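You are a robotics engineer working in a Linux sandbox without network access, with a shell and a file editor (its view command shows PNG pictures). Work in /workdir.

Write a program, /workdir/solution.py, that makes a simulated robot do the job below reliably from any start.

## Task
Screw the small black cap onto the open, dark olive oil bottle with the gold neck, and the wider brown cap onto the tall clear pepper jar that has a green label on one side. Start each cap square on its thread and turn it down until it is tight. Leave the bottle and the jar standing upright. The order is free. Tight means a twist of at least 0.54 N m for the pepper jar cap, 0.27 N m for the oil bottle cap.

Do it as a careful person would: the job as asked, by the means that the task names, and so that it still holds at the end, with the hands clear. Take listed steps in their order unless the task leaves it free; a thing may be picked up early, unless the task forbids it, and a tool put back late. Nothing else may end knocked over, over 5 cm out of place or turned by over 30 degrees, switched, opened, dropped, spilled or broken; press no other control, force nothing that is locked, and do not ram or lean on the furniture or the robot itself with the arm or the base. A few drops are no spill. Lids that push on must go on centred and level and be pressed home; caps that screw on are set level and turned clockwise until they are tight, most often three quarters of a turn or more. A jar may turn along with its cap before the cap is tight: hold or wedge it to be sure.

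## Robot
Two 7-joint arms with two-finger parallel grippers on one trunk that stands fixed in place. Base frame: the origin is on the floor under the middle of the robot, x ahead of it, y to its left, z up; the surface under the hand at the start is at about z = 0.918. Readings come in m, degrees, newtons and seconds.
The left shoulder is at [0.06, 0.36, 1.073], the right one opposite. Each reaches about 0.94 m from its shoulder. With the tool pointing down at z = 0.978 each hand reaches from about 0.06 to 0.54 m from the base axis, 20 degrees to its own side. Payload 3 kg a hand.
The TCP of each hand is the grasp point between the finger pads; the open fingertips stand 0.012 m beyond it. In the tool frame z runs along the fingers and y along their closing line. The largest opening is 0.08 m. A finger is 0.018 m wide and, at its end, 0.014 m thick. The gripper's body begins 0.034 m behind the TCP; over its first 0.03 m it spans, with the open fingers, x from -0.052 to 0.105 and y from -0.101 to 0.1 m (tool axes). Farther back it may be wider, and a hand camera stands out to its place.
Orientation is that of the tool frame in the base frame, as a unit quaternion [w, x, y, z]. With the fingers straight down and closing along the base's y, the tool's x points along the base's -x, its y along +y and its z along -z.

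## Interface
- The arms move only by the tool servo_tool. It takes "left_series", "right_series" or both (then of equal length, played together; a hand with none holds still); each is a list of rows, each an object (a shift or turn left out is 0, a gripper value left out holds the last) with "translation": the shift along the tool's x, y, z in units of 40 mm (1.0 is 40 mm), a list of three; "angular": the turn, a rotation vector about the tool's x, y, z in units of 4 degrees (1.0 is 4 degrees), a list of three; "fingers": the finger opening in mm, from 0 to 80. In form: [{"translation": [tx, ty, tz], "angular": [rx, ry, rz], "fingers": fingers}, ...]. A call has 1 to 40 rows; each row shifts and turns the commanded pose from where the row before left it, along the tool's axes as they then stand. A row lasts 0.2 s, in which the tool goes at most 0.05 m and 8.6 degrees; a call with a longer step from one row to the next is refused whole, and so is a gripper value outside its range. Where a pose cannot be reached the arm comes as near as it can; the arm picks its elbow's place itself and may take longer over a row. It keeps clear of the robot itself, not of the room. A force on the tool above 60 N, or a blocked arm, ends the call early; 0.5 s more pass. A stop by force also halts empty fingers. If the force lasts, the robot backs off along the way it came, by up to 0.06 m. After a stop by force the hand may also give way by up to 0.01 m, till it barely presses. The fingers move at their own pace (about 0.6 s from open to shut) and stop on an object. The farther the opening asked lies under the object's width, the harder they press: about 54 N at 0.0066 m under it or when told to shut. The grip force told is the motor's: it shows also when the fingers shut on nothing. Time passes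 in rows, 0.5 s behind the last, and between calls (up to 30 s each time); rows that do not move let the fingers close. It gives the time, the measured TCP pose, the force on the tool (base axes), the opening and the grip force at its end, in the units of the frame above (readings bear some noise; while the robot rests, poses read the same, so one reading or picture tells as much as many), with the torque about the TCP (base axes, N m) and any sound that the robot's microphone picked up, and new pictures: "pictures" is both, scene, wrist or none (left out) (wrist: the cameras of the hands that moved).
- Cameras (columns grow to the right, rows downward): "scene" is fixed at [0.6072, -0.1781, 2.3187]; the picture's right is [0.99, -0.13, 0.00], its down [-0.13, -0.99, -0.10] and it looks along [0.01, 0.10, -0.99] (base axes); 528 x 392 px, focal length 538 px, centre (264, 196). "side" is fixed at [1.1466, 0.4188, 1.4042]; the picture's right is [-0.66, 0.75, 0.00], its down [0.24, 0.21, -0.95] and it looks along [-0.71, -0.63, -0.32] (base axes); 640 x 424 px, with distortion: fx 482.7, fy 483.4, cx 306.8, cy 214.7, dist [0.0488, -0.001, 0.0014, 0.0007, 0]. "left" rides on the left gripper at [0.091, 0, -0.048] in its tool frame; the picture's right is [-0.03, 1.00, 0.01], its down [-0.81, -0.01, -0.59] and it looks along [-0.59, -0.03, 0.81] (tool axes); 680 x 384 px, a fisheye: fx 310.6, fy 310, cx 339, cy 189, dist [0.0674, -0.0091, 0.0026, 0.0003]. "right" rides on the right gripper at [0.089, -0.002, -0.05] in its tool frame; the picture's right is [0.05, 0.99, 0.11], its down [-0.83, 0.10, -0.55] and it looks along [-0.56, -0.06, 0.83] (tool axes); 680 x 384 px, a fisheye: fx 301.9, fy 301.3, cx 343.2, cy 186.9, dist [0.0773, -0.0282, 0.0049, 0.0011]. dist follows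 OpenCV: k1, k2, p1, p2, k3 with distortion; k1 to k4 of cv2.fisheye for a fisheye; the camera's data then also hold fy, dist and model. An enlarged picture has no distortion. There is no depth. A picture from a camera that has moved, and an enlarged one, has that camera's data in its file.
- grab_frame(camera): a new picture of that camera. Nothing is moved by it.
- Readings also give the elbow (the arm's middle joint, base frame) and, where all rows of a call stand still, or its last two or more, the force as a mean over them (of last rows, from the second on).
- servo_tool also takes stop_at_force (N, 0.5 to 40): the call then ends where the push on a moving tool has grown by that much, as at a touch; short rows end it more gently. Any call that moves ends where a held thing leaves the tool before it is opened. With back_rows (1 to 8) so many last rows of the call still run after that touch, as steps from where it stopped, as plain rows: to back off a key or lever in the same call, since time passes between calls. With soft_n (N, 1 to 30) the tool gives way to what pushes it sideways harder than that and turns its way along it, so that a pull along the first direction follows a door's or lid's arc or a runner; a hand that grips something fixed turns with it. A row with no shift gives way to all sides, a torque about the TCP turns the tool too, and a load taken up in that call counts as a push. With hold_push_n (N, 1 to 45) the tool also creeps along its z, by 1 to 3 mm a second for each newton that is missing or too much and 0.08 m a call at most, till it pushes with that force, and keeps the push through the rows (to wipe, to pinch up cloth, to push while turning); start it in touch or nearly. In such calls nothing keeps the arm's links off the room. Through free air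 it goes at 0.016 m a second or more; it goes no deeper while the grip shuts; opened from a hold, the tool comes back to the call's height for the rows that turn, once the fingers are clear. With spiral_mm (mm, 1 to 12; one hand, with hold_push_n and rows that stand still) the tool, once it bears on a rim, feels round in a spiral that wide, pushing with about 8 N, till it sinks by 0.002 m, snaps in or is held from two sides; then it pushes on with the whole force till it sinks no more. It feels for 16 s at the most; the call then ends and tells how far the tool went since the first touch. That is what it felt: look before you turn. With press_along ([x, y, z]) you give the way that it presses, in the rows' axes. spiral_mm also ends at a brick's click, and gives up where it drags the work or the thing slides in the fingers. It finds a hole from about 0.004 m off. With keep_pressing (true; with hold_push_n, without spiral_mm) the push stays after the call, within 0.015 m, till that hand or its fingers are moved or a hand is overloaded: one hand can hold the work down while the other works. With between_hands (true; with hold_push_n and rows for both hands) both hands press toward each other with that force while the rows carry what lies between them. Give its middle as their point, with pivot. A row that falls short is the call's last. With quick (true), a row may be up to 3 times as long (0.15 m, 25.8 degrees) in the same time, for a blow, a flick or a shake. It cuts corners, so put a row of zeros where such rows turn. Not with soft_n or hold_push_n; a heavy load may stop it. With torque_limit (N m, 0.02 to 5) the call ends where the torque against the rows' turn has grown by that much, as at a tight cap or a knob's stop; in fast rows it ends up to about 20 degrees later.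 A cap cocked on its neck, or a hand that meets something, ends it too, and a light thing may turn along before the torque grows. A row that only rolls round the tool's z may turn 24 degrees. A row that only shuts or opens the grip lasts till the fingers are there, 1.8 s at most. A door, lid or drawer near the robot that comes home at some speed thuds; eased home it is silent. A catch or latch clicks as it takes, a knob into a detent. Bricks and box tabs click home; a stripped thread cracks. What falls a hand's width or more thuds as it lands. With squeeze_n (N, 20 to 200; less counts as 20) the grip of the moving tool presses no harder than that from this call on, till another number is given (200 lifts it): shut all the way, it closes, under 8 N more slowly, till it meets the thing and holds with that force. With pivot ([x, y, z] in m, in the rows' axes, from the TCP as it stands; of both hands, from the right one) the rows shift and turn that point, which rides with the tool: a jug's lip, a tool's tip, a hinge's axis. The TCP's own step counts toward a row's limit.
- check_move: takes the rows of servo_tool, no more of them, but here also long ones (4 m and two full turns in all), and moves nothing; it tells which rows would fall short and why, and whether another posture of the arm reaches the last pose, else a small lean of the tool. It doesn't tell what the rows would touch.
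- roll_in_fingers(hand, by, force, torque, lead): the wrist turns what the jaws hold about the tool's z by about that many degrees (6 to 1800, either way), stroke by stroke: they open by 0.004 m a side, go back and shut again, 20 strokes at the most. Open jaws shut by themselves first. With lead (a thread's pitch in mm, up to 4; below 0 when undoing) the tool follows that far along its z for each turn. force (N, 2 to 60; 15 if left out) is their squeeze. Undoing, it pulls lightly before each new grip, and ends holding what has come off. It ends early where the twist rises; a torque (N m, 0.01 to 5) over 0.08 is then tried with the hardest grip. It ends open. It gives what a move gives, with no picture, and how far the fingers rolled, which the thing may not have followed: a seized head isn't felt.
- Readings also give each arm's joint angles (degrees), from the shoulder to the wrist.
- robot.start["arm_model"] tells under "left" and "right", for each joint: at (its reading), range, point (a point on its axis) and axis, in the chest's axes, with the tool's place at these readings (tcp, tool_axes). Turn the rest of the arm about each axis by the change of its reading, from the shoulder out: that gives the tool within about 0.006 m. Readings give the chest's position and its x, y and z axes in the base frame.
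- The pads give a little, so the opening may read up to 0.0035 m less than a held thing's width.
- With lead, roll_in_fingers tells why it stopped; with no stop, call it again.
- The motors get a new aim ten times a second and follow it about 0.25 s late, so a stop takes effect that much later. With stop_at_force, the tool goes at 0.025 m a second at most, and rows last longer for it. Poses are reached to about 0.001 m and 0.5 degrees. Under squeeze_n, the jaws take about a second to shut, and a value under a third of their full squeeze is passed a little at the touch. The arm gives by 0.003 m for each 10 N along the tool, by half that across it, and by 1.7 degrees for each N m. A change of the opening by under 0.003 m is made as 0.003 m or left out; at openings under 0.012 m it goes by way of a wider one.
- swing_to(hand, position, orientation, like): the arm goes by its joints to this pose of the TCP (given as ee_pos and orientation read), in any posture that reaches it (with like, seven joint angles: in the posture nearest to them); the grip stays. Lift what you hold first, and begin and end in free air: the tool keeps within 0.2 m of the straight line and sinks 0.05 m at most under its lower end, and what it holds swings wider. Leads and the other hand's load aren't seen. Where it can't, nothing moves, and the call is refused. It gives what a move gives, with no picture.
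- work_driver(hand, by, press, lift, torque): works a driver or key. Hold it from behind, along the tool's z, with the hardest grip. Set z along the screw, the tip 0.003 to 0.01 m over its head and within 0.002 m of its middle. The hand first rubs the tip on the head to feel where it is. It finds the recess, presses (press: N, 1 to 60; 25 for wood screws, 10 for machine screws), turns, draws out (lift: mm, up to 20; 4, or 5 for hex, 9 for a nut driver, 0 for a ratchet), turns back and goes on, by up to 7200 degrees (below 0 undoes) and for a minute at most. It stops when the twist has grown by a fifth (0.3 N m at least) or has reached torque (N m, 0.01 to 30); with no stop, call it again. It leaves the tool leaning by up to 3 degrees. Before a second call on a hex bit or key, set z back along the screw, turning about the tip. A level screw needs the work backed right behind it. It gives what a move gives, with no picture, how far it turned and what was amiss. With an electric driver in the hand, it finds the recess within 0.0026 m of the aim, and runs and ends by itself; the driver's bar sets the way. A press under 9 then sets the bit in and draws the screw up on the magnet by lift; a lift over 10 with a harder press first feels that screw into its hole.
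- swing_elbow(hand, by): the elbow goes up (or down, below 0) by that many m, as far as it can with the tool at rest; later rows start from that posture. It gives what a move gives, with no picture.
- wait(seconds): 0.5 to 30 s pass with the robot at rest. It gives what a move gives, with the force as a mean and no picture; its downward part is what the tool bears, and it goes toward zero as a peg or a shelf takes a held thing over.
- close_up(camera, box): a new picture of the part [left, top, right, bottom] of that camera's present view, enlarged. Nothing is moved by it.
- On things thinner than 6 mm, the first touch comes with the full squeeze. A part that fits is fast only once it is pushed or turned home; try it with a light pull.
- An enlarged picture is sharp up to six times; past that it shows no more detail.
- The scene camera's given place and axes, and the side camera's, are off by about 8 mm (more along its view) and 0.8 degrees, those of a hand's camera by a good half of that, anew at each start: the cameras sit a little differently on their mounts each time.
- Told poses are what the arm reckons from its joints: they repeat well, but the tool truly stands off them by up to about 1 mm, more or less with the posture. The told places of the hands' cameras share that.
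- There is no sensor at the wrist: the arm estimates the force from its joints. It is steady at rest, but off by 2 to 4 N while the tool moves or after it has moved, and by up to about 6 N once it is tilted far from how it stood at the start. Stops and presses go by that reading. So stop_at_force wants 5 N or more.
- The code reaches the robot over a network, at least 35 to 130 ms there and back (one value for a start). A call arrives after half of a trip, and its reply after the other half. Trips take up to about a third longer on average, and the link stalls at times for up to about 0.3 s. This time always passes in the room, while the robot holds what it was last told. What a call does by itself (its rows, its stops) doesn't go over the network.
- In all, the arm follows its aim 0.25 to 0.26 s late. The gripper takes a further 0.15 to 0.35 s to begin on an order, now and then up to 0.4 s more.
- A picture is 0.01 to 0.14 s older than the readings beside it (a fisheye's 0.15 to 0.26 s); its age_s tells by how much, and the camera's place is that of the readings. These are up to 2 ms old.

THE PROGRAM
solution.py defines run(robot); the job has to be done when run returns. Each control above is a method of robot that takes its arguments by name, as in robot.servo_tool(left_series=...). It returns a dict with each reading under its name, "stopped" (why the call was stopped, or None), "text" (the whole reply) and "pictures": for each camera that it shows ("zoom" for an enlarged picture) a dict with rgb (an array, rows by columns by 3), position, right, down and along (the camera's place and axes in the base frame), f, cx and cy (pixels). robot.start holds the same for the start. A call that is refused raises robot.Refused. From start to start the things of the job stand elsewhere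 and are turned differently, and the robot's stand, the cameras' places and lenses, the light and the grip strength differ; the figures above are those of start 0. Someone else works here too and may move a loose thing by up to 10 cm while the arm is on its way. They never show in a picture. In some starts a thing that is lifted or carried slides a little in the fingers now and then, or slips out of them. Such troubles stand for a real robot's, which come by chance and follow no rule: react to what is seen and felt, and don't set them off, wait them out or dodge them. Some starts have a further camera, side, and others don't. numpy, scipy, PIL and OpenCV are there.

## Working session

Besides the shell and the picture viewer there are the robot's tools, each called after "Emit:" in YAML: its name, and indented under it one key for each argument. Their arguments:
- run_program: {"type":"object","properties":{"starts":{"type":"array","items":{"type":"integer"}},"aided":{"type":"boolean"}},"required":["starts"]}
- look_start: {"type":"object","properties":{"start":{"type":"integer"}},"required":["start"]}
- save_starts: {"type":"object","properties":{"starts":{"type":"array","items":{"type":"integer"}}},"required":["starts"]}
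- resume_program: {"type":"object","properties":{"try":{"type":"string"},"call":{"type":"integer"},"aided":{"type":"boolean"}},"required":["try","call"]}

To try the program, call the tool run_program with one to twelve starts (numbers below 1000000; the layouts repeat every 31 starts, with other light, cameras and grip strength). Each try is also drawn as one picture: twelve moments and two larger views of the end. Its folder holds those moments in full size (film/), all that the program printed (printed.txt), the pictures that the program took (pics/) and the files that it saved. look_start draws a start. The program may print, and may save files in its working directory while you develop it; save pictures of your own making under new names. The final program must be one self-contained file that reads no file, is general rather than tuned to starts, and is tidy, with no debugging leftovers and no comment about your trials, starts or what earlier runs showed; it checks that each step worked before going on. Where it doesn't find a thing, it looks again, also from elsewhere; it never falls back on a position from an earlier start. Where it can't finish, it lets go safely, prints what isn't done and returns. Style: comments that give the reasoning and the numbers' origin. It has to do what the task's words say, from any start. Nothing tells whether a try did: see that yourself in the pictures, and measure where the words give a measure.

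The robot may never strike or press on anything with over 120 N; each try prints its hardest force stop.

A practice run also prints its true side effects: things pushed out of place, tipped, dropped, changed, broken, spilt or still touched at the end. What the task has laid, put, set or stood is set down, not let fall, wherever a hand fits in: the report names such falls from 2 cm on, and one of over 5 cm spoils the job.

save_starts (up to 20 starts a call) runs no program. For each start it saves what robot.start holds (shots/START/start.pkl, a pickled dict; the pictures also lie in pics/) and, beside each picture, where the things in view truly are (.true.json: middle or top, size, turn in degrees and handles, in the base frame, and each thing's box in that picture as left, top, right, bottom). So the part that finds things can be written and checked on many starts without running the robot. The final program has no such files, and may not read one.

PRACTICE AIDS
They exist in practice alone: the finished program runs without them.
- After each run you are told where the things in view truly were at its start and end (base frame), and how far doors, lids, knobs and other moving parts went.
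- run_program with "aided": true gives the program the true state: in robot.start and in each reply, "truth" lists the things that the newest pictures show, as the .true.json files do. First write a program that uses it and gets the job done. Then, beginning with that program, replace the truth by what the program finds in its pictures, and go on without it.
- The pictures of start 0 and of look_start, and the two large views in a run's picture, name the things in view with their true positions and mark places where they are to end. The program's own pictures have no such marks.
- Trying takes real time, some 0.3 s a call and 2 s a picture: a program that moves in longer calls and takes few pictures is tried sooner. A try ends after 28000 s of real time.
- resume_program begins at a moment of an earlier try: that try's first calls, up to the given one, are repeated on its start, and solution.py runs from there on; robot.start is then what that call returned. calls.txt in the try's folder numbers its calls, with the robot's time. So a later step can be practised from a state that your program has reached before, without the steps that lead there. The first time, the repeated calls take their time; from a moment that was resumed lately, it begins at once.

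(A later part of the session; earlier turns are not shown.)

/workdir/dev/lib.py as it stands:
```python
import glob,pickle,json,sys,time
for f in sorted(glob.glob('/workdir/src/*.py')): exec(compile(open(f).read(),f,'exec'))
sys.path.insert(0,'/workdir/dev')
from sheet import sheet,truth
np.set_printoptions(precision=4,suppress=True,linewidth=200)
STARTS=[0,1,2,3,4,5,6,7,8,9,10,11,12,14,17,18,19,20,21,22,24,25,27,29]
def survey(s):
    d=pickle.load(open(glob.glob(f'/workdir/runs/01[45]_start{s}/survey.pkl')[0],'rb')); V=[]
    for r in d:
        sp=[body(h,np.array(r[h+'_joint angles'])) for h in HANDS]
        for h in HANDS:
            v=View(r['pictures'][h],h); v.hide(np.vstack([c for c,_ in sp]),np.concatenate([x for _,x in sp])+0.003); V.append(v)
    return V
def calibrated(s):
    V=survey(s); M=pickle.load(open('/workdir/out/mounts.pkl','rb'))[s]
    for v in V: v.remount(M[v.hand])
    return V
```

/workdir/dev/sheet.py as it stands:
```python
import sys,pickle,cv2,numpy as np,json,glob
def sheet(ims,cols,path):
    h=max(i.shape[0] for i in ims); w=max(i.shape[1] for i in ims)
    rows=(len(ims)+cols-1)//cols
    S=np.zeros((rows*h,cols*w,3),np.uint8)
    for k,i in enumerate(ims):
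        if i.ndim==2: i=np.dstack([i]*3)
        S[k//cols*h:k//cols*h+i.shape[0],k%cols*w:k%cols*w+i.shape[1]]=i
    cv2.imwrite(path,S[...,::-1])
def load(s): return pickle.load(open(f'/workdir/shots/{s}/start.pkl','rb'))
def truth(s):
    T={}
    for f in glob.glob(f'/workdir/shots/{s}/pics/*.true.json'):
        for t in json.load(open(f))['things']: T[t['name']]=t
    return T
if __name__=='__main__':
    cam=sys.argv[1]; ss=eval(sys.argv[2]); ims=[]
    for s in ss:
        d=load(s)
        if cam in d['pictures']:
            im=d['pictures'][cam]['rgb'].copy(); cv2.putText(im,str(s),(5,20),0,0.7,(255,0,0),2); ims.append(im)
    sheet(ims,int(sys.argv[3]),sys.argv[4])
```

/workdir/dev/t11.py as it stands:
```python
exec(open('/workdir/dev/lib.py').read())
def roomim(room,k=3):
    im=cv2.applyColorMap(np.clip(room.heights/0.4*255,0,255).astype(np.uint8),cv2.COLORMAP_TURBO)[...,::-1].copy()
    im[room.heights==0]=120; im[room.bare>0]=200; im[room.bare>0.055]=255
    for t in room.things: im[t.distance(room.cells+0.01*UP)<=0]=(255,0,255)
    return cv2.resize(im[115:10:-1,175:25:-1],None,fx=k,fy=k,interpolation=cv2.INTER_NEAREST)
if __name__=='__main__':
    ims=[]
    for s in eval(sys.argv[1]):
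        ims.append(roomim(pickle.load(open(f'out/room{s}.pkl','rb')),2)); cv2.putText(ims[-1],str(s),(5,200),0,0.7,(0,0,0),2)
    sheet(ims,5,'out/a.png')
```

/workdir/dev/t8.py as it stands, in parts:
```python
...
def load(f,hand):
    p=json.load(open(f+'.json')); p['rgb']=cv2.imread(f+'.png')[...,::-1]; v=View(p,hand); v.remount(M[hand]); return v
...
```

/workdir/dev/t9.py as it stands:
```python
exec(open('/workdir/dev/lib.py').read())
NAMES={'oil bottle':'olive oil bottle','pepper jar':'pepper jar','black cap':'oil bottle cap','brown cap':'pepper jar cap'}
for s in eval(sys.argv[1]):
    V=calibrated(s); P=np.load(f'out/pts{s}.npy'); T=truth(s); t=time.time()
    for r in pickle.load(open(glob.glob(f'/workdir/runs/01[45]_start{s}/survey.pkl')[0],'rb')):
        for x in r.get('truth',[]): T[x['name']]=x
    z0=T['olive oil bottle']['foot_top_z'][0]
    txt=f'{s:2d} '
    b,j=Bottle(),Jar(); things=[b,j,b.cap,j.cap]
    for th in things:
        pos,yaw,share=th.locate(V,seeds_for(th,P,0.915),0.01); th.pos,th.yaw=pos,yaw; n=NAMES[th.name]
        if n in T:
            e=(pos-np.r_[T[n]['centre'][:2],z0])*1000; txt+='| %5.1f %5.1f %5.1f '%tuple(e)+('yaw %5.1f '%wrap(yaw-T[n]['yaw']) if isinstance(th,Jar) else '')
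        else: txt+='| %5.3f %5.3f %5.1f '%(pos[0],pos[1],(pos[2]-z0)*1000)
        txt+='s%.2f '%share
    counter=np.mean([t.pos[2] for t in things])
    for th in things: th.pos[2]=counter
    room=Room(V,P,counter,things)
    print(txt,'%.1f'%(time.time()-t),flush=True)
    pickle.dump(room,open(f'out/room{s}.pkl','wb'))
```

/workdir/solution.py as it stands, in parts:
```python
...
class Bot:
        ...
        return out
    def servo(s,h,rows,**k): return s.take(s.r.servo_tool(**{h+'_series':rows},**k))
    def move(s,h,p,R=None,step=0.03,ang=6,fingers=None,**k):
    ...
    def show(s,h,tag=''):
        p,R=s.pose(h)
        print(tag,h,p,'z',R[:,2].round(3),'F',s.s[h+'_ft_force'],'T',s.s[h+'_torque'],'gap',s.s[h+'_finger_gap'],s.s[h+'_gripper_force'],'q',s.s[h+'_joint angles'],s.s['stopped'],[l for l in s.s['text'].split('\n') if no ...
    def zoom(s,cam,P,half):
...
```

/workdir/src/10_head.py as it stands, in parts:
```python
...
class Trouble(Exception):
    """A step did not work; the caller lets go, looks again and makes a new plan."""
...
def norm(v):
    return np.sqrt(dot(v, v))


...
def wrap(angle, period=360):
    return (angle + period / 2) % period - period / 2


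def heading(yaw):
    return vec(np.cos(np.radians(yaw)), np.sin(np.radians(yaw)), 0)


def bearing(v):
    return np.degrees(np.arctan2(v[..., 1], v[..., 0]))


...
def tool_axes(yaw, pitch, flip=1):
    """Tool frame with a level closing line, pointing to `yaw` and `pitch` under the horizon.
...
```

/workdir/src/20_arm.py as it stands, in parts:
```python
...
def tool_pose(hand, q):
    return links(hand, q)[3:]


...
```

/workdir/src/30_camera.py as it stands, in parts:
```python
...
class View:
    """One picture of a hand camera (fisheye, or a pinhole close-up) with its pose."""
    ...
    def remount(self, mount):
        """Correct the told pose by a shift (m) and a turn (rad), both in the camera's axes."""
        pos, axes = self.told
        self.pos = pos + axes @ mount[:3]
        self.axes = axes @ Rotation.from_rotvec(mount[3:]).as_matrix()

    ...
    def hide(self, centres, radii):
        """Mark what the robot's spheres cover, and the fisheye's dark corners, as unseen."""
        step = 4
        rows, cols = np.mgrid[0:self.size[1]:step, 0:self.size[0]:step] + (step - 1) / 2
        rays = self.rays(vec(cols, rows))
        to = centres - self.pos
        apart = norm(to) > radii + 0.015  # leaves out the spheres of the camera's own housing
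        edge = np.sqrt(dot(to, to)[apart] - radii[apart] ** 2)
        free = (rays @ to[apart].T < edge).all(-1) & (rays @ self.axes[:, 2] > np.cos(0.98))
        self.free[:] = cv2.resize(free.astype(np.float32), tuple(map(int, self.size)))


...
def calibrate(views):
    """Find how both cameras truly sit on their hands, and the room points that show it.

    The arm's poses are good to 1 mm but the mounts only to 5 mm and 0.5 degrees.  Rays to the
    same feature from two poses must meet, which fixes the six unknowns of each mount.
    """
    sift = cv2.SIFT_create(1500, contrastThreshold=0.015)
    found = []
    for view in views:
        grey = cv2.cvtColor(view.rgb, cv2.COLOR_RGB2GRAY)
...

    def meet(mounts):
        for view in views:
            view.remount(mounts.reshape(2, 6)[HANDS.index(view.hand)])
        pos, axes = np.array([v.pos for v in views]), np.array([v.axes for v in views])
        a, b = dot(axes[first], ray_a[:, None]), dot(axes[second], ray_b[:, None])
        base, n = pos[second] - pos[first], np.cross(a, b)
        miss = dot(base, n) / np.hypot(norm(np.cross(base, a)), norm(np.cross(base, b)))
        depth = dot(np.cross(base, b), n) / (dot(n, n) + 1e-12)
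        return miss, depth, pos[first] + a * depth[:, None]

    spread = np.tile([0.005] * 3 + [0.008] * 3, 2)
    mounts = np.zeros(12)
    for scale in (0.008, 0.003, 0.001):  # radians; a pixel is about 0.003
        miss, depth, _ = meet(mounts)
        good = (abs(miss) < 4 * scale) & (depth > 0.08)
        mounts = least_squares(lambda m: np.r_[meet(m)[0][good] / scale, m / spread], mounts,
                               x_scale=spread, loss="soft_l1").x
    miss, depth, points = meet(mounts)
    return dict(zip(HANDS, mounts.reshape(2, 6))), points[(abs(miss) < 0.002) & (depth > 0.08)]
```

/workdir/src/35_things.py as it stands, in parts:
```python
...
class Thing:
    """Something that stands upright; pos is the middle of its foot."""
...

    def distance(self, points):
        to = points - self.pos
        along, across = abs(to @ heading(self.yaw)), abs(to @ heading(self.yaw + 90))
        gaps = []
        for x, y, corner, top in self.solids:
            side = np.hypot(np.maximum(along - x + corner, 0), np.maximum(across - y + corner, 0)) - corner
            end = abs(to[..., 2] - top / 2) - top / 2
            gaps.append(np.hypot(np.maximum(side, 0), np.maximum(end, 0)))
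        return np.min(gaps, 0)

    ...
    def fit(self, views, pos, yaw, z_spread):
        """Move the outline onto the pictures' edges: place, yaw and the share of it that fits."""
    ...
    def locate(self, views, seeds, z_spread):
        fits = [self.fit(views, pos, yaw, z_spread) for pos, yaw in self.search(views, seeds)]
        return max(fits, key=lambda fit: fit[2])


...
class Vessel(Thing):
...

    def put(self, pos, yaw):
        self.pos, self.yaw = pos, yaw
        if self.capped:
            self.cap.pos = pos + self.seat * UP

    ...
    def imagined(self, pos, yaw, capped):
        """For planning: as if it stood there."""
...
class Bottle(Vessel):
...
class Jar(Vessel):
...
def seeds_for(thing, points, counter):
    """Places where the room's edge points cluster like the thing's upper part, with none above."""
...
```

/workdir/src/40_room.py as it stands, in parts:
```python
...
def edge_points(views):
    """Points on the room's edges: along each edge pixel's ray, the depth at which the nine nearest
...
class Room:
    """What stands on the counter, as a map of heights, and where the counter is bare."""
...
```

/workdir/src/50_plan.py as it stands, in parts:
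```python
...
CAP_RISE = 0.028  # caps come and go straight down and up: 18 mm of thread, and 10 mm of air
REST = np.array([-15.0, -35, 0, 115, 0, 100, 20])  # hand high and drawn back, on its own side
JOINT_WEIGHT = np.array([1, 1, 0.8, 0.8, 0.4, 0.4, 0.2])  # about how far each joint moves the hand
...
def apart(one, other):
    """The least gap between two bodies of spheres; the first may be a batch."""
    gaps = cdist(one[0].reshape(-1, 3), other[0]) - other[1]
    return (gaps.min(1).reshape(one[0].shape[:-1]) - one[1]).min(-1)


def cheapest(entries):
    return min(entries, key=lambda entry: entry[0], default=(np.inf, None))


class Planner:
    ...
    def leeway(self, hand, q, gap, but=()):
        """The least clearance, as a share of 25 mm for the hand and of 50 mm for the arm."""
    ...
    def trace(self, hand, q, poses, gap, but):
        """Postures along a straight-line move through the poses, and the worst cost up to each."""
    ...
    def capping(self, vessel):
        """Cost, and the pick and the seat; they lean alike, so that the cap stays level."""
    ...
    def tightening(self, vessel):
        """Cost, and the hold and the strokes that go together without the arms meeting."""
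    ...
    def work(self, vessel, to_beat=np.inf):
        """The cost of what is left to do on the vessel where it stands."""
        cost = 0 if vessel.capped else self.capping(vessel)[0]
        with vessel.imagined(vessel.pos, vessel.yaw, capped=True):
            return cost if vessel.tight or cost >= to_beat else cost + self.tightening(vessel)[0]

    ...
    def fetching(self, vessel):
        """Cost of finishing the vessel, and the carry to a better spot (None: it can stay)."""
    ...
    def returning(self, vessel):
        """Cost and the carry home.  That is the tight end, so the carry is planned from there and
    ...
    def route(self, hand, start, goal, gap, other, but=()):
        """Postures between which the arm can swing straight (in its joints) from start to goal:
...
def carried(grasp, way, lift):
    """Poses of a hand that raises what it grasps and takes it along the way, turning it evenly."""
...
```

```bash
cd /workdir
cat > src/60_rig.py <<'E'
# ---------------------------------------------------------------------------------------------
# The robot
# ---------------------------------------------------------------------------------------------

class Rig:
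    """The robot's controls in terms of poses in the room, with its latest readings."""

    def __init__(self, robot):
        self.robot, self.now = robot, dict(robot.start)
        self.mounts = {hand: np.zeros(6) for hand in HANDS}

    def call(self, control, **arguments):
        try:
            self.now.update(getattr(self.robot, control)(**arguments))
        except self.robot.Refused as refusal:
            raise Trouble(f"{control} was refused: {refusal}") from refusal
        return self.now["stopped"]

    def read(self, hand, name):
        return np.array(self.now[f"{hand}_{name}"], float)

    def pose(self, hand):
        return self.read(hand, "ee_pos"), Rotation.from_quat(np.roll(self.read(hand, "orientation"), -1)).as_matrix()

    def body(self, hand):
        return body(hand, self.read(hand, "joint angles"), self.read(hand, "finger_gap"))

    def twist(self, hand, axis):
        """The torque on the hand about the upright through the point `axis`."""
        lever = self.read(hand, "ee_pos") - axis
        return (self.read(hand, "torque") + np.cross(lever, self.read(hand, "ft_force")))[2]

    def view(self, hand, fresh=True):
        if fresh:
            self.call("wait", seconds=0.5)  # a picture is up to 0.26 s old: it must be of the arm at rest
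            self.call("grab_frame", camera=hand)
        view = View(self.now["pictures"][hand], hand)
        view.remount(self.mounts[hand])
        for arm in HANDS:
            view.hide(*self.body(arm))
        return view

    @staticmethod
    def rows(start, end, count):
        """servo_tool's rows (40 mm and 4 degrees a unit, in tool axes) for one straight move."""
        turn = Rotation.from_matrix(start[1].T @ end[1]).as_rotvec() / count
        return [{"translation": ((end[0] - start[0]) @ start[1] @ Rotation.from_rotvec(k * turn).as_matrix()
                                 / count / 0.04).tolist(),
                 "angular": (np.degrees(turn) / 4).tolist()} for k in range(count)]

    def move(self, hand, *poses, step=0.015, turn=6.0, **stops):
        """Go straight through the poses, by so much a row; tells whether one of `stops` ended it."""
        rows = []
        for start, end in zip((self.pose(hand),) + poses, poses):
            angle = np.degrees(Rotation.from_matrix(start[1].T @ end[1]).magnitude())
            rows += self.rows(start, end, 1 + int(max(norm(end[0] - start[0]) / step, angle / turn)))
        for first in range(0, len(rows), 40):
            if self.call("servo_tool", **{f"{hand}_series": rows[first:first + 40]}, **stops):
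                if stops:
                    return True
                raise Trouble(f"the {hand} arm was stopped: {self.now['stopped']}")
        if norm(self.pose(hand)[0] - poses[-1][0]) > 0.01:
            raise Trouble(f"the {hand} arm fell short")
        return False

    def shift(self, hand, by, **options):
        tcp, tool = self.pose(hand)
        return self.move(hand, (tcp + by, tool), **options)

    def swing(self, hand, route):
        """In legs short enough that swing_to has no need to leave the straight way in the joints."""
        for start, end in zip(route, route[1:]):
            for q in np.linspace(start, end, 2 + int(norm((end - start) * JOINT_WEIGHT) / 35))[1:]:
                tcp, tool = tool_pose(hand, q)
                if self.call("swing_to", hand=hand, position=tcp.tolist(), like=q.tolist(),
                             orientation=np.roll(Rotation.from_matrix(tool).as_quat(), 1).tolist()):
                    raise Trouble(f"the {hand} arm was stopped: {self.now['stopped']}")

    def fingers(self, hand, opening):
        self.call("servo_tool", **{f"{hand}_series": [{"fingers": 1000 * opening}]})

    def holds(self, hand, width):
        """The pads give 3.5 mm, and the jar's two widths are 4 mm either side of their mean."""
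        return abs(self.read(hand, "finger_gap") - width) < 0.008 and self.read(hand, "gripper_force") > 10


E
cat > src/70_job.py <<'E'
# ---------------------------------------------------------------------------------------------
# The job
# ---------------------------------------------------------------------------------------------

# The left hand's survey (x, y, z, yaw, pitch): all above the hands' starting height, and with
# enough turning to show how the camera sits.  The right hand takes the mirror images in an order
# that keeps the hands 0.4 m apart.
STATIONS = np.array([(0.30, 0.46, 1.42, -25, 78), (0.30, 0.27, 1.50, -15, 88), (0.30, 0.08, 1.42, 0, 75),
                     (0.43, 0.04, 1.40, 35, 85), (0.56, 0.17, 1.37, 10, 85), (0.44, 0.25, 1.47, -35, 86),
                     (0.62, 0.32, 1.37, -55, 80), (0.47, 0.46, 1.40, -30, 95), (0.55, 0.50, 1.46, -20, 60),
                     (0.52, 0.20, 1.48, 15, 60)])
RIGHT_ORDER = [2, 1, 0, 7, 6, 5, 4, 3, 9, 8]
COUNTER = 0.918  # the data sheet's rough height, only to start the fits from
SEEN = 0.3  # share of an outline that has to lie on edges; chance gives 0.1 to 0.25
LEAD = 0.0036 / 360  # how far the caps sink for each degree


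class Lost(Trouble):
    """A thing is not to be seen near its place, so the whole counter has to be looked at again."""


class Job:
    def __init__(self, robot):
        self.rig = Rig(robot)
        self.vessels = [Bottle(), Jar()]
        self.planner = None
        self.away = []  # vessels that have to go back, the last first
        self.engaged = {}  # the grasp of each hand that is nearer to a thing than its stand-off

    # ----- Seeing

    def survey(self):
        """Look at the counter from all stations; find the things, and map the rest."""
        rig, views = self.rig, []
        tours = {"left": STATIONS, "right": STATIONS[RIGHT_ORDER] * (1, -1, 1, -1, 1)}
        for hand in HANDS:
            rig.shift(hand, np.array([-0.05, 0, 1.4 - rig.pose(hand)[0][2]]), step=0.03)
        for number in range(len(STATIONS)):
            series = {f"{hand}_series": rig.rows(rig.pose(hand), (tour[number, :3], tool_axes(*tour[number, 3:])), 12)
                      + [{}] for hand, tour in tours.items()}
            if rig.call("servo_tool", pictures="wrist", **series):
                raise Lost(f"the survey was stopped: {rig.now['stopped']}")
            views += [rig.view(hand, fresh=False) for hand in HANDS]
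        rig.mounts = calibrate(views)
        points = edge_points(views)
        loose = self.vessels + [vessel.cap for vessel in self.vessels if not vessel.capped]
        found = [thing.locate(views, seeds_for(thing, points, COUNTER), 0.01) for thing in loose]
        counter = np.median([pos[2] for pos, _, _ in found])
        for thing, (pos, yaw, share) in zip(loose, found):
            if share < SEEN:
                raise Lost(f"the {thing.name} is not to be seen standing on the counter")
            self.note(thing, *thing.fit(views, np.r_[pos[:2], counter], yaw, 1e-5)[:2])
        things = self.vessels + [vessel.cap for vessel in self.vessels]
        self.planner = Planner(Room(views, points, counter, things))

    def note(self, thing, pos, yaw):
        """A vessel belongs where it was first seen, or where someone else has put it since."""
        if thing in self.vessels and thing not in self.away:
            if thing.home is None or norm(pos - thing.pos) > 0.02:
                thing.home = pos, yaw
        thing.put(pos, yaw)

    def look(self, hand, thing, view=None):
        """Measure the thing afresh.  Trouble if it has been moved, since the plan then is stale."""
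        view = view or self.rig.view(hand)
        pos, yaw, share = thing.fit([view], thing.pos, thing.yaw, 1e-5)
        if share < 2 * SEEN:
            around = vec(*np.mgrid[-3:4, -3:4].reshape(2, -1), 0) * 0.035
            elsewhere = thing.locate([view], thing.pos + around, 1e-5)
            if elsewhere[2] > share + 0.1:
                pos, yaw, share = elsewhere
        if share < SEEN or norm(pos - thing.pos) > 0.015:
            raise Lost(f"the {thing.name} is no longer where it was")
        self.note(thing, pos, yaw)

    # ----- Coming and going

    def go(self, hand, q, but=()):
        start, gap = self.rig.read(hand, "joint angles"), self.rig.read(hand, "finger_gap")
        if abs(start - q).max() > 4 or norm(tool_pose(hand, q)[0] - self.rig.pose(hand)[0]) > 0.008:
            self.rig.swing(hand, self.planner.route(hand, start, q, gap, self.rig.body(OTHER[hand]), but))

    def take(self, thing, grasp, opening):
        """Look from the stand-off and again from just outside the thing, then close on it."""
        rig, hand = self.rig, str(grasp.hand)
        if OTHER[hand] not in self.engaged:
            self.go(OTHER[hand], REST)
        rig.fingers(hand, opening)
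        self.go(hand, grasp.entry)
        self.look(hand, thing)
        self.engaged[hand] = grasp, opening
        rig.move(hand, (thing.pos + grasp.offset + self.halfway(grasp), grasp.tool))
        self.look(hand, thing)
        tcp = thing.pos + grasp.offset
        if rig.move(hand, (tcp + self.halfway(grasp), grasp.tool), (tcp, grasp.tool), step=0.005, stop_at_force=10):
            if norm(rig.pose(hand)[0] - tcp) > 0.004:
                raise Lost(f"the fingers met something on their way to the {thing.name}")
        rig.fingers(hand, 0)
        if not rig.holds(hand, grasp.width):
            raise Lost(f"the fingers did not close on the {thing.name}")
        return hand

    @staticmethod
    def halfway(grasp):
        return grasp.rise * UP if grasp.rise else 0.6 * grasp.away

    def release(self, hand):
        """Open, and leave the way the hand came."""
        grasp, opening = self.engaged.pop(hand)
        self.rig.fingers(hand, opening)
        tcp, tool = self.rig.pose(hand)
        above = tcp + grasp.rise * UP
        self.rig.move(hand, (above, tool), (above - (STAND_OFF - grasp.rise) * tool[:, 2], tool))

    def set_down(self, hand, height):
        """Lower what the hand holds until it bears; it may have slid in the fingers."""
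        return self.rig.shift(hand, -(height + 0.004) * UP, step=0.002, stop_at_force=6)

    # ----- The steps

    def carry(self, vessel, grasp, way, lift):
        rig = self.rig
        hand = self.take(vessel, grasp, 0.08)
        way = way + np.linspace(1, 0, len(way))[:, None] * (vessel.pos - way[0])
        poses = carried(grasp, way, lift)
        if vessel not in self.away:
            self.away.append(vessel)
        try:
            rig.move(hand, poses[0], step=0.006)
            rig.move(hand, *poses[1:], step=0.012, turn=4)
        finally:  # wherever the hand has got to
            kept = rig.holds(hand, grasp.width)
            if kept:
                self.set_down(hand, rig.pose(hand)[0][2] - grasp.offset[2] - vessel.pos[2])
        if not kept:
            raise Lost(f"the {vessel.name} slipped out of the fingers")
        vessel.put(way[-1], vessel.yaw + grasp.turn)
        self.release(hand)
        self.look(hand, vessel)

    def seat(self, vessel):
        """Fetch the cap and lower it, level, until it sits on the thread."""
        rig, cap = self.rig, vessel.cap
        pick, seat = self.planner.capping(vessel)[1]
        hand = self.take(cap, pick, cap.opening)
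        tcp, tool = rig.pose(hand)
        hangs = (cap.pos - tcp) @ tool  # in tool axes
        rig.move(hand, (tcp + CAP_RISE * UP, tool), (tcp + pick.away, tool), step=0.01)
        del self.engaged[hand]
        self.go(hand, seat.entry, but=[cap])
        for nearer in (False, True):
            if nearer:
                rig.move(hand, (vessel.pos + (vessel.seat + CAP_RISE) * UP - seat.tool @ hangs, seat.tool))
            if not rig.holds(hand, pick.width):
                raise Lost(f"the {cap.name} slipped out of the fingers")
            view, (tcp, tool) = rig.view(hand), rig.pose(hand)
            pos, _, share = cap.fit([view], tcp + tool @ hangs, 0, 0.0003)
            hangs = (pos - tcp) @ tool
            view.hide(pos[None] + cap.height / 2 * UP, np.array([np.hypot(cap.radius, cap.height / 2)]))
            self.look(hand, vessel, view)
        self.engaged[hand] = seat, cap.opening
        depth = vessel.height - vessel.seat
        # The cap has 2 mm of play; if it lands on the rim instead, feel round in steps of 3 mm.
        for aside in np.vstack([(0, 0, 0), 0.003 * heading(seat.yaw + np.array([0, 180, 60, 240, 120, 300]))]):
            seated = vessel.pos + aside + vessel.seat * UP - seat.tool @ hangs
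            rig.move(hand, (seated + (depth + 0.004) * UP, seat.tool), step=0.005)
            self.set_down(hand, depth + 0.005)
            if rig.pose(hand)[0][2] - seated[2] < depth / 2:
                break
            rig.shift(hand, 0.005 * UP)
        else:
            raise Trouble(f"the {cap.name} did not go over the neck")
        vessel.capped = True
        vessel.put(vessel.pos, vessel.yaw)
        self.release(hand)
        self.look(hand, cap)

    def tighten(self, vessel):
        """Hold the vessel and turn its cap in strokes, until the holding hand feels it tight."""
        rig, cap = self.rig, vessel.cap
        hold, turn = self.planner.tightening(vessel)[1]
        holder = self.take(vessel, hold, 0.08)
        hand = self.take(cap, turn, cap.opening)
        start, total, twist = rig.pose(hand)[0], 0.0, 0.0
        goal = vessel.twist + 0.35  # the margin is twice the readings' noise
        idle = rig.twist(holder, cap.pos)
        while twist < goal:
            done = 0.0
            while done < turn.stroke - 3 and twist < goal:
                gently = total + done > 175 or twist > 0.15
                aim = min(turn.stroke, done + 40 if gently else 180 - total)
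                rig.move(hand, (start - (0.001 + LEAD * (total + aim)) * UP, tool_axes(turn.yaw - aim, turn.pitch, turn.flip)),
                         turn=1.2 if gently else 6, torque_limit=max(goal - twist, 0.25) if gently else 0.4)
                done = wrap(turn.yaw + 90 * turn.flip - bearing(rig.pose(hand)[1][:, 1]))
                twist = idle - rig.twist(holder, cap.pos)
            total += done
            if twist < goal:
                if total > 900:
                    raise Trouble(f"the {cap.name} does not get tight")
                rig.fingers(hand, cap.opening)
                rig.move(hand, (start - LEAD * total * UP, turn.tool), turn=8)
                rig.fingers(hand, 0)
        self.release(hand)
        self.release(holder)
        vessel.tight = True
        print(f"The {cap.name} is tight on the {vessel.name}: {twist:.2f} N m after {total:.0f} degrees.")

    def put_back(self, vessel):
        cost, carry = self.planner.returning(vessel)
        if cost == np.inf:
            raise Trouble(f"no way back for the {vessel.name}")
        self.carry(vessel, *carry)
        self.away.remove(vessel)

    def step(self):
        """Do the next thing; tells whether there was any."""
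        unfinished = [vessel for vessel in self.vessels if not vessel.tight]
        waiting = [vessel for vessel in self.away if vessel.tight]
        if not unfinished:
            if waiting:
                self.put_back(waiting[-1])
            return bool(waiting)
        begun = [vessel for vessel in unfinished if vessel.capped or vessel in self.away]
        if begun and self.planner.work(begun[0]) < np.inf:
            cost, carry, vessel = 0, None, begun[0]
        else:
            cost, vessel = cheapest((self.planner.work(vessel), vessel) for vessel in unfinished)
            carry = None
            if cost > 7:
                cost, carry, vessel = cheapest((*self.planner.fetching(vessel), vessel) for vessel in unfinished)
            if waiting:  # it goes back now, unless it would be in the way there
                with waiting[0].imagined(*waiting[0].home, capped=True):
                    then = self.planner.fetching(vessel)[0]
                if then < cost + 1:
                    self.put_back(waiting[0])
                    return True
        if cost == np.inf:
            raise Trouble("no way to get both hands to the " + vessel.name)
        if carry:
            self.carry(vessel, *carry)
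        elif not vessel.capped:
            self.seat(vessel)
        else:
            self.tighten(vessel)
        return True

    def let_go(self):
        for hand in reversed(list(self.engaged)):
            self.release(hand)
        for hand in sorted(HANDS, key=lambda hand: -self.rig.pose(hand)[0][2]) if self.planner else ():
            self.go(hand, REST)


def run(robot):
    job, lost = Job(robot), True
    for _ in range(3):
        try:
            if lost:
                job.survey()
            while job.step():
                pass
            break
        except Trouble as trouble:
            print("Trouble:", trouble)
            lost = isinstance(trouble, Lost)
        finally:
            job.let_go()
E
python - <<'E'
s=open('/workdir/src/30_camera.py').read()
s=s.replace("        self.free[:] = cv2.resize(","        self.free *= cv2.resize(")
a=s.index("    miss, depth, points = meet(mounts)")
s=s[:a]+'''    meet(mounts)
    return dict(zip(HANDS, mounts.reshape(2, 6)))


'''
s=s.replace("        return miss, depth, pos[first] + a * depth[:, None]","        return miss, depth").replace("miss, depth, _ = meet","miss, depth = meet").replace("Find how both cameras truly sit on their hands, and the room points that show it.","Find how both cameras truly sit on their hands, and correct the views by it.")
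open('/workdir/src/30_camera.py','w').write(s)
s=open('/workdir/src/35_things.py').read()
s=s.replace('''    def distance(self, points):''','''    def put(self, pos, yaw):
        self.pos, self.yaw = pos, yaw

    def distance(self, points):''')
open('/workdir/src/35_things.py','w').write(s)
E
cat > dev/trace.py <<'E'


# ======================= DEV ONLY =======================
import pickle, time, traceback, os
np.set_printoptions(precision=4, suppress=True, linewidth=200)
_LOG = open('log.txt', 'w'); _T0 = time.time(); _TRUTH = {}; _N = [0]; _FITS = []; _RIG = []
_NAMES = {'oil bottle': 'olive oil bottle', 'pepper jar': 'pepper jar', 'black cap': 'oil bottle cap', 'brown cap': 'pepper jar cap'}
def _log(*a): print('%4.0f' % (time.time() - _T0), *a, file=_LOG, flush=True)
_call = Rig.call
def _call2(self, control, **a):
    _RIG[:] = [self]
    r = _call(self, control, **a); _N[0] += 1
    if control == 'grab_frame' or a.get('pictures'):
        _TRUTH.clear()
        for t in self.now.get('truth', []): _TRUTH[t['name']] = t
    if control in ('servo_tool', 'swing_to'):
        h = a.get('hand') or ('left' if 'left_series' in a else 'right'); o = OTHER[h]
        extra = [l for l in self.now['text'].split('\n') if not l.startswith(('left', 'right', 't:', 'chest'))]
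        _log('  #%d t%.0f' % (_N[0], self.now['t']), control[:5], h[0], len(a.get(h + '_series', [])), {k: round(v, 2) for k, v in a.items() if k in ('stop_at_force', 'torque_limit')} or '',
             self.read(h, 'ee_pos'), 'yaw %.1f' % bearing(self.pose(h)[1][:, 1]), 'F', self.now[h + '_ft_force'], 'Tz', self.now[h + '_torque'][2], 'oF', self.now[o + '_ft_force'], 'oTz', self.now[o + '_torque'][2],
             'gap', self.now[h + '_finger_gap'], self.now[h + '_gripper_force'],
             'dq %.0f' % abs(self.read(h, 'joint angles') - a['like']).max() if 'like' in a else '', r or '', ' '.join(extra)[:200])
    return r
Rig.call = _call2
_vinit = View.__init__
def _vinit2(self, picture, hand): _vinit(self, picture, hand); self.picture = picture
View.__init__ = _vinit2
def _pack(v): return dict(picture={k: x for k, x in v.picture.items() if k != 'rgb'}, hand=v.hand, png=cv2.imencode('.png', np.dstack([v.rgb, np.uint8(v.free * 255 + .5)]))[1])
_cal = calibrate
def calibrate(views):
    m = _cal(views); _log('mounts', m)
    pickle.dump(dict(views=[_pack(v) for v in views], mounts=m), open('survey%d.pkl' % _N[0], 'wb'))
    return m
_fit = Thing.fit; _depth = [0]
def _err(self, r):
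    t = _TRUTH.get(_NAMES[self.name])
    return '' if not t else 'ERR %s yaw %.1f tilt %s' % (((r[0] - np.r_[t['centre'][:2], t['foot_top_z'][0]]) * 1000).round(1), wrap(r[1] - t['yaw']), t['tilt'])
def _fit2(self, views, pos, yaw, *a, **k):
    r = _fit(self, views, pos, yaw, *a, **k)
    if not _depth[0]:
        _log('fit', self.name, len(views), r[0], 'moved', ((r[0] - pos) * 1000).round(1), 'yaw %.1f share %.2f' % r[1:3], _err(self, r))
        if len(views) < 5:
            _FITS.append(dict(name=self.name, view=_pack(views[-1]), mount=_RIG[0].mounts[views[-1].hand], pos=pos, yaw=yaw, out=r, truth=dict(_TRUTH), n=_N[0], pose=_RIG[0].pose(views[-1].hand), gap=_RIG[0].read(views[-1].hand, 'finger_gap')))
    return r
Thing.fit = _fit2
_locate = Thing.locate
def _locate2(self, *a, **k):
    _depth[0] += 1; r = _locate(self, *a, **k); _depth[0] -= 1
    _log('locate', self.name, r[0], 'yaw %.1f share %.2f' % r[1:3], _err(self, r)); return r
Thing.locate = _locate2
def _g(o): return '[%s y%.0f p%.0f f%d h%.3f c%.1f %s]' % (o.hand[0], wrap(o.yaw), o.pitch, o.flip, o.offset[2], o.cost, getattr(o, 'stroke', '')) if isinstance(o, Options) else getattr(o, 'name', o if np.ndim(o) == 0 else o[-1])
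def _wrap(name):
    f = getattr(Job, name)
    def g(self, *a, **k):
        _log('==', name.upper(), *[_g(x) for x in a]); r = f(self, *a, **k)
        if name == 'survey': pickle.dump((self.planner.room.heights, self.planner.room.bare, self.planner.room.counter, [(t.pos, t.yaw) for t in self.planner.room.things]), open('room%d.pkl' % _N[0], 'wb'))
        return r
    setattr(Job, name, g)
for _n in ('survey', 'take', 'carry', 'seat', 'tighten', 'put_back', 'let_go'): _wrap(_n)
_tinit = Trouble.__init__
def _tinit2(self, *a): _tinit(self, *a); _log('!! TROUBLE', *a)
Trouble.__init__ = _tinit2
_run = run
def run(robot):
    try: _run(robot)
    except Exception: print(traceback.format_exc()[-900:])
    pickle.dump(_FITS, open('fits.pkl', 'wb')); print('calls', _N[0], 'real %.0f' % (time.time() - _T0))
E
cat > build.sh <<'E'
#!/bin/sh
cd /workdir; cat src/*.py > solution.py
[ "$1" = trace ] && cat dev/trace.py >> solution.py
python -m py_compile solution.py; wc -l solution.py
E
chmod +x build.sh; ./build.sh trace; python - <<'E'
exec(open('/workdir/dev/lib.py').read())
print(tool_pose('left',REST))
for q in ([-15,-30,0,100,0,95,0],[-10,-35,0,105,0,100,-10],[-10,-30,0,102,0,100,-10]): print(tool_pose('left',np.array(q,float)))
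print(tool_pose('left',np.array([15.7, -8.7, 7.1, 94.5, 1.1, 94.3, 22.8])))
E
```

```text
1400 solution.py
(array([0.3866, 0.4475, 1.32  ]), array([[-0.8192, -0.5736,  0.    ],
       [-0.5736,  0.8192,  0.    ],
       [-0.    , -0.    , -1.    ]]))
(array([0.4316, 0.4596, 1.4195]), array([[-0.933 , -0.2588,  0.25  ],
       [-0.25  ,  0.9659,  0.067 ],
       [-0.2588,  0.    , -0.9659]]))
(array([0.3964, 0.4193, 1.3994]), array([[-0.9853, -0.0026,  0.171 ],
       [ 0.0026,  0.9995,  0.0302],
       [-0.171 ,  0.0302, -0.9848]]))
(array([0.4235, 0.4241, 1.3922]), array([[-0.9906, -0.0017,  0.1371],
       [ 0.0017,  0.9997,  0.0242],
       [-0.1371,  0.0242, -0.9903]]))
(array([0.5167, 0.1597, 1.3003]), array([[-1.    , -0.    , -0.0029],
       [-0.    ,  1.    ,  0.0007],
       [ 0.0029,  0.0007, -1.    ]]))
```

```bash
cd /workdir && sed -i 's/REST = np.array(\[-15.0, -35, 0, 115, 0, 100, 20\])/REST = np.array([-10.0, -38, 0, 102, 0, 104, -10])/' src/50_plan.py && python - <<'E'
exec(open('/workdir/dev/lib.py').read())
print(tool_pose('left',REST)); room=pickle.load(open('out/room1.pkl','rb')); print([Planner(room).leeway(h,REST,0.08) for h in HANDS])
E
./build.sh trace; wc -l src/*
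```

```text
(array([0.3639, 0.4136, 1.431 ]), array([[-0.9788, -0.0037,  0.2048],
       [ 0.0037,  0.9993,  0.0361],
       [-0.2048,  0.0361, -0.9781]]))
[np.float64(2.0442875166599914), np.float64(2.0442875166599914)]
1400 solution.py
   81 src/10_head.py
  125 src/20_arm.py
  115 src/30_camera.py
  247 src/35_things.py
  118 src/40_room.py
  294 src/50_plan.py
   86 src/60_rig.py
  267 src/70_job.py
 1333 total
```

Emit:
run_program:
  starts: [2]
  aided: true

```text
start 2: the program ran to its end; ended at 325 s after 136 calls; force stops 0; side effects: none; picture: runs/016_start2/film.png
truly, at the start (base frame, m): olive oil bottle middle [0.452, -0.061, 1.029], turned 130.0 degrees; pepper jar middle [0.603, -0.095, 1.006], turned -32.0 degrees; vinegar bottle cap middle [0.588, -0.303, 1.168], turned -156.0 degrees; paper bag middle [0.599, -0.296, 1.04]; vinegar bottle middle [0.588, -0.302, 1.042], turned -156.0 degrees; paper towel roll middle [0.491, -0.62, 1.085], turned -160.0 degrees
truly, at the end (base frame, m): olive oil bottle middle [0.455, -0.061, 1.029], turned 130.0 degrees; pepper jar middle [0.603, -0.095, 1.006], turned -32.0 degrees; vinegar bottle cap middle [0.588, -0.303, 1.168], turned -156.0 degrees; paper towel roll middle [0.491, -0.62, 1.085], turned -160.0 degrees
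truly, parts that move: salt jar clasp turns from 0 (shut) to 100 (open) degrees: 0 at the start, 0 to 0 on the way, 0 at the end; salt jar lid turns from 0 (shut) to 125 (open) degrees: -0 at the start, -0 to -0 on the way, -0 at the end
Trouble: the black cap is no longer where it was
Trouble: the black cap is no longer where it was
Trouble: the black cap is no longer where it was
calls 136 real 357
```

```bash
cd /workdir && head -64 runs/016_start2/log.txt | sed 's/oF \[[^]]*\]//' | cut -c1-190
```

```text
   0 == SURVEY
   1   #1 t1 servo l 2  [0.3998 0.181  1.3994] yaw 90.1 F [0.6, 2.3, -2.1] Tz 0.22  oTz -0.04 gap 0.0799 0.0   
   2   #2 t2 servo r 2  [ 0.4759 -0.3198  1.3995] yaw 90.0 F [1.9, 1.0, -0.8] Tz 0.08  oTz -0.06 gap 0.0799 0.2   
   5   #3 t6 servo l 13  [0.2994 0.46   1.4196] yaw 65.0 F [-0.4, 0.4, -0.9] Tz -0.06  oTz 0.01 gap 0.0799 0.2   
   9   #4 t9 servo l 13  [0.2998 0.2697 1.4998] yaw 74.8 F [-0.6, 1.9, -2.1] Tz -0.02  oTz 0.1 gap 0.0799 0.0   
  13   #5 t12 servo l 13  [0.3004 0.0805 1.4206] yaw 90.2 F [-0.6, 0.0, -2.5] Tz -0.02  oTz -0.03 gap 0.0799 0.2   
  16   #6 t15 servo l 13  [0.4307 0.0393 1.3994] yaw 125.0 F [-2.0, 0.7, -0.6] Tz -0.06  oTz 0.09 gap 0.0799 0.1   
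  20   #7 t19 servo l 13  [0.56   0.1703 1.3696] yaw 100.0 F [-1.5, 1.3, -3.7] Tz 0.07  oTz 0.03 gap 0.0799 0.1   
  23   #8 t22 servo l 13  [0.4392 0.2498 1.4707] yaw 55.1 F [-1.4, 1.2, -1.2] Tz -0.07  oTz -0.03 gap 0.0799 0.0   
  26   #9 t25 servo l 13  [0.6207 0.3201 1.3704] yaw 34.8 F [-1.1, 1.1, -1.5] Tz 0.03  oTz -0.06 gap 0.0799 0.1   
  30   #10 t29 servo l 13  [0.4691 0.4591 1.3997] yaw 60.1 F [-1.8, 1.9, -3.0] Tz 0.07  oTz -0.04 gap 0.0799 0.1   
  33   #11 t32 servo l 13  [0.5499 0.4999 1.46  ] yaw 70.3 F [-0.4, 0.7, -3.8] Tz -0.06  oTz -0.17 gap 0.0799 0.0   
  36   #12 t35 servo l 13  [0.5196 0.1999 1.4802] yaw 104.9 F [-0.9, 0.2, -3.9] Tz -0.12  oTz -0.02 gap 0.0799 0.1   
  39 mounts {'left': array([ 0.0006, -0.004 ,  0.0077, -0.0017, -0.0023, -0.0026]), 'right': array([ 0.0045, -0.0046,  0.0037,  0.0011, -0.0068, -0.0078])}
  52 locate oil bottle [ 0.4509 -0.0614  0.9061] yaw 43.5 share 0.73 ERR [-1.1 -0.4 -1.9] yaw -86.5 tilt 0
  57 locate pepper jar [ 0.6033 -0.0958  0.9066] yaw 328.6 share 0.51 ERR [ 0.3 -0.8 -1.4] yaw 0.6 tilt 0
  58 locate black cap [0.6585 0.0961 0.9052] yaw -3.8 share 0.88 
  59 locate brown cap [0.7098 0.0205 0.9054] yaw -1.2 share 0.83 
  59 fit oil bottle 20 [ 0.4509 -0.0612  0.9058] moved [0.1 0.1 0. ] yaw 87.8 share 0.72 ERR [-1.1 -0.2 -2.2] yaw -42.2 tilt 0
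  59 fit pepper jar 20 [ 0.6032 -0.0958  0.9058] moved [-0. -0.  0.] yaw 328.7 share 0.50 ERR [ 0.2 -0.8 -2.2] yaw 0.7 tilt 0
  59 fit black cap 20 [0.6582 0.0962 0.9058] moved [-0.3  0.  -0. ] yaw -3.7 share 0.87 
  59 fit brown cap 20 [0.7097 0.0206 0.9058] moved [-0.2  0.1 -0. ] yaw -1.1 share 0.82 
  61 == SEAT oil bottle
  61 == TAKE black cap [l y-60 p90 f1 h0.017 c0.3 ] 0.054400000000000004
  76   #13 t62 swing r 0  [ 0.4483 -0.4728  1.4577] yaw 102.1 F [0.1, -0.9, -1.4] Tz -0.02  oTz -0.08 gap 0.0799 0.0 dq 0  
  77   #14 t63 swing r 0  [ 0.3639 -0.4133  1.4312] yaw 90.0 F [0.8, -0.2, -0.8] Tz -0.07  oTz -0.06 gap 0.0799 0.0 dq 1  
  78   #15 t64 servo l 1  [0.5195 0.2001 1.4802] yaw 104.8 F [-0.4, 2.0, -2.4] Tz -0.06  oTz -0.08 gap 0.0541 0.0   
  79   #16 t67 swing l 0  [0.6461 0.181  1.2841] yaw 69.2 F [0.3, 0.6, -2.2] Tz -0.03  oTz 0.01 gap 0.0541 0.0 dq 4  
  81   #17 t69 swing l 0  [0.6582 0.0969 1.003 ] yaw 30.0 F [-0.3, 1.0, -2.3] Tz 0.04  oTz -0.03 gap 0.0541 0.1 dq 0  
  82 fit black cap 1 [0.6584 0.0993 0.9058] moved [ 0.2  3.2 -0. ] yaw -6.8 share 0.81 ERR [-0.6  2.3 -2.2] yaw 42.2 tilt 0
  83   #20 t72 servo l 4  [0.6582 0.0995 0.9508] yaw 30.0 F [-1.5, 0.4, -0.4] Tz -0.03  oTz -0.05 gap 0.0541 0.1   
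  85 fit black cap 1 [0.6586 0.0994 0.9058] moved [ 0.2  0.1 -0. ] yaw 17.1 share 0.88 ERR [-0.4  2.4 -2.2] yaw 66.1 tilt 0
  86   #23 t75 servo l 7 {'stop_at_force': 10} [0.6587 0.0988 0.9226] yaw 30.0 F [-1.0, 3.0, -1.2] Tz -0.11  oTz -0.07 gap 0.0541 0.0   
  88   #24 t77 servo l 1  [0.6585 0.0992 0.9225] yaw 30.0 F [0.2, 1.4, -2.1] Tz -0.12  oTz -0.07 gap 0.0304 42.2   
  91   #25 t80 servo l 9  [0.6593 0.0985 1.0016] yaw 30.0 F [0.2, 0.8, -3.4] Tz 0.0  oTz -0.08 gap 0.0304 42.0   
  93   #26 t81 swing l 0  [0.6182 0.069  1.1047] yaw 41.5 F [0.2, 1.9, -2.8] Tz -0.02  oTz -0.01 gap 0.0304 41.8 dq 1  
  95   #27 t83 swing l 0  [ 0.4502 -0.0618  1.233 ] yaw 60.2 F [1.5, 1.8, -3.0] Tz -0.01  oTz 0.01 gap 0.0304 42.1 dq 3  
  97 fit black cap 1 [ 0.4519 -0.0609  1.216 ] moved [1.2 0.4 0. ] yaw -4.5 share 0.65 ERR [-0.1  2.1 -2. ] yaw 14.5 tilt 0
  97 fit oil bottle 1 [ 0.4512 -0.0594  0.9058] moved [ 0.3  1.8 -0. ] yaw 89.8 share 0.67 ERR [-0.8  1.6 -2.2] yaw -40.2 tilt 0
  98   #30 t86 servo l 4  [ 0.4503 -0.0598  1.1819] yaw 59.7 F [0.8, 1.8, -3.5] Tz 0.03  oTz 0.0 gap 0.0304 41.8   
 100 fit black cap 1 [ 0.4516 -0.059   1.1647] moved [-0.  0.  0.] yaw -4.1 share 0.50 ERR [-0.4  2.  -1.3] yaw 14.9 tilt 0
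 101 fit oil bottle 1 [ 0.452  -0.0596  0.9058] moved [ 0.8 -0.2  0. ] yaw 72.1 share 0.67 ERR [ 0.   1.4 -2.2] yaw -57.9 tilt 0
 102   #33 t88 servo l 3  [ 0.4508 -0.0602  1.1692] yaw 60.2 F [-1.0, 0.6, -2.4] Tz 0.01  oTz 0.01 gap 0.0304 42.2   
 105   #34 t91 servo l 11 {'stop_at_force': 6} [ 0.451  -0.0602  1.1529] yaw 60.2 F [-1.6, 1.8, -2.2] Tz 0.1  oTz 0.0 gap 0.0304 41.5  stopped in row 11 (left hand): the force on the tool ch
 106   #35 t92 servo l 1  [ 0.4509 -0.0602  1.1529] yaw 60.2 F [-2.3, 1.5, -2.3] Tz 0.1  oTz 0.0 gap 0.0541 0.0   
 107   #36 t94 servo l 6  [ 0.4501 -0.0605  1.2326] yaw 60.2 F [0.8, 2.4, -3.1] Tz 0.05  oTz -0.02 gap 0.0541 0.0   
 109 fit black cap 1 [ 0.4525 -0.0586  1.1363] moved [ 0.5  1.  -0. ] yaw 43.3 share 0.90 ERR [-1.5  1.4 -1.7] yaw 62.3 tilt 0
 109 == TIGHTEN oil bottle
 109 == TAKE oil bottle [l y-105 p15 f1 h0.135 c0.4 ] 0.08
 111   #39 t98 servo l 1  [ 0.451  -0.0607  1.2327] yaw 60.2 F [0.6, 2.3, -2.6] Tz 0.07  oTz -0.01 gap 0.0799 0.0   
 112   #40 t99 swing l 0  [ 0.4655 -0.0025  1.2033] yaw 38.7 F [0.0, 0.2, -2.6] Tz 0.02  oTz 0.0 gap 0.0799 0.0 dq 12  
 113   #41 t101 swing l 0  [0.4818 0.0457 1.1918] yaw 13.0 F [-2.4, 0.5, -3.1] Tz 0.27  oTz -0.04 gap 0.0799 0.0 dq 4  
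 114   #42 t103 swing l 0  [0.4781 0.0184 1.1184] yaw -15.2 F [-0.9, 0.5, -2.8] Tz 0.3  oTz 0.0 gap 0.0799 0.1 dq 22  
 115   #43 t105 swing l 0  [0.4728 0.0179 1.061 ] yaw -15.1 F [-0.9, 0.6, -3.9] Tz 0.34  oTz 0.02 gap 0.0799 0.1 dq 4  
 117 fit oil bottle 1 [ 0.4547 -0.0604  0.9058] moved [ 2.7 -0.9 -0. ] yaw 26.0 share 0.74 ERR [ 0.7 -0.4 -2.2] yaw -104.0 tilt 0
 118   #46 t107 servo l 3  [ 0.4677 -0.0129  1.0539] yaw -14.9 F [-1.7, 3.2, -3.8] Tz 0.41  oTz -0.03 gap 0.0799 0.0   
 120 fit oil bottle 1 [ 0.4541 -0.063   0.9058] moved [-0.6 -2.6 -0. ] yaw 26.3 share 0.68 ERR [ 0.1 -3.  -2.2] yaw -103.7 tilt 0
 122   #49 t111 servo l 11 {'stop_at_force': 10} [ 0.4552 -0.0605  1.0402] yaw -14.9 F [-0.1, 2.1, -3.4] Tz 0.23  oTz 0.0 gap 0.0799 0.1   
 123   #50 t113 servo l 1  [ 0.4543 -0.0606  1.0405] yaw -15.0 F [-1.8, 1.9, -2.6] Tz 0.38  oTz 0.01 gap 0.0512 42.1   
 123 == TAKE black cap [r y-45 p90 f-1 h0.017 c0.7 120.0] 0.054400000000000004
 125   #51 t114 servo r 1  [ 0.3638 -0.4134  1.4311] yaw 89.6 F [0.8, 0.0, -0.8] Tz 0.02  oTz 0.39 gap 0.0541 0.0   
 127   #52 t116 swing r 0  [ 0.4599 -0.2466  1.3444] yaw 157.5 F [0.8, 0.6, -1.7] Tz 0.01  oTz 0.21 gap 0.0541 0.0 dq 1  
 130   #53 t118 swing r 0  [ 0.4525 -0.0585  1.2334] yaw -134.7 F [1.7, 0.1, -0.9] Tz 0.01  oTz 0.17 gap 0.0541 0.0 dq 1  
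 132 fit black cap 1 [ 0.4541 -0.063   1.1363] moved [0. 0. 0.] yaw 43.3 share 0.00 ERR [-0.9 -3.  -1.7] yaw 62.3 tilt 0
```

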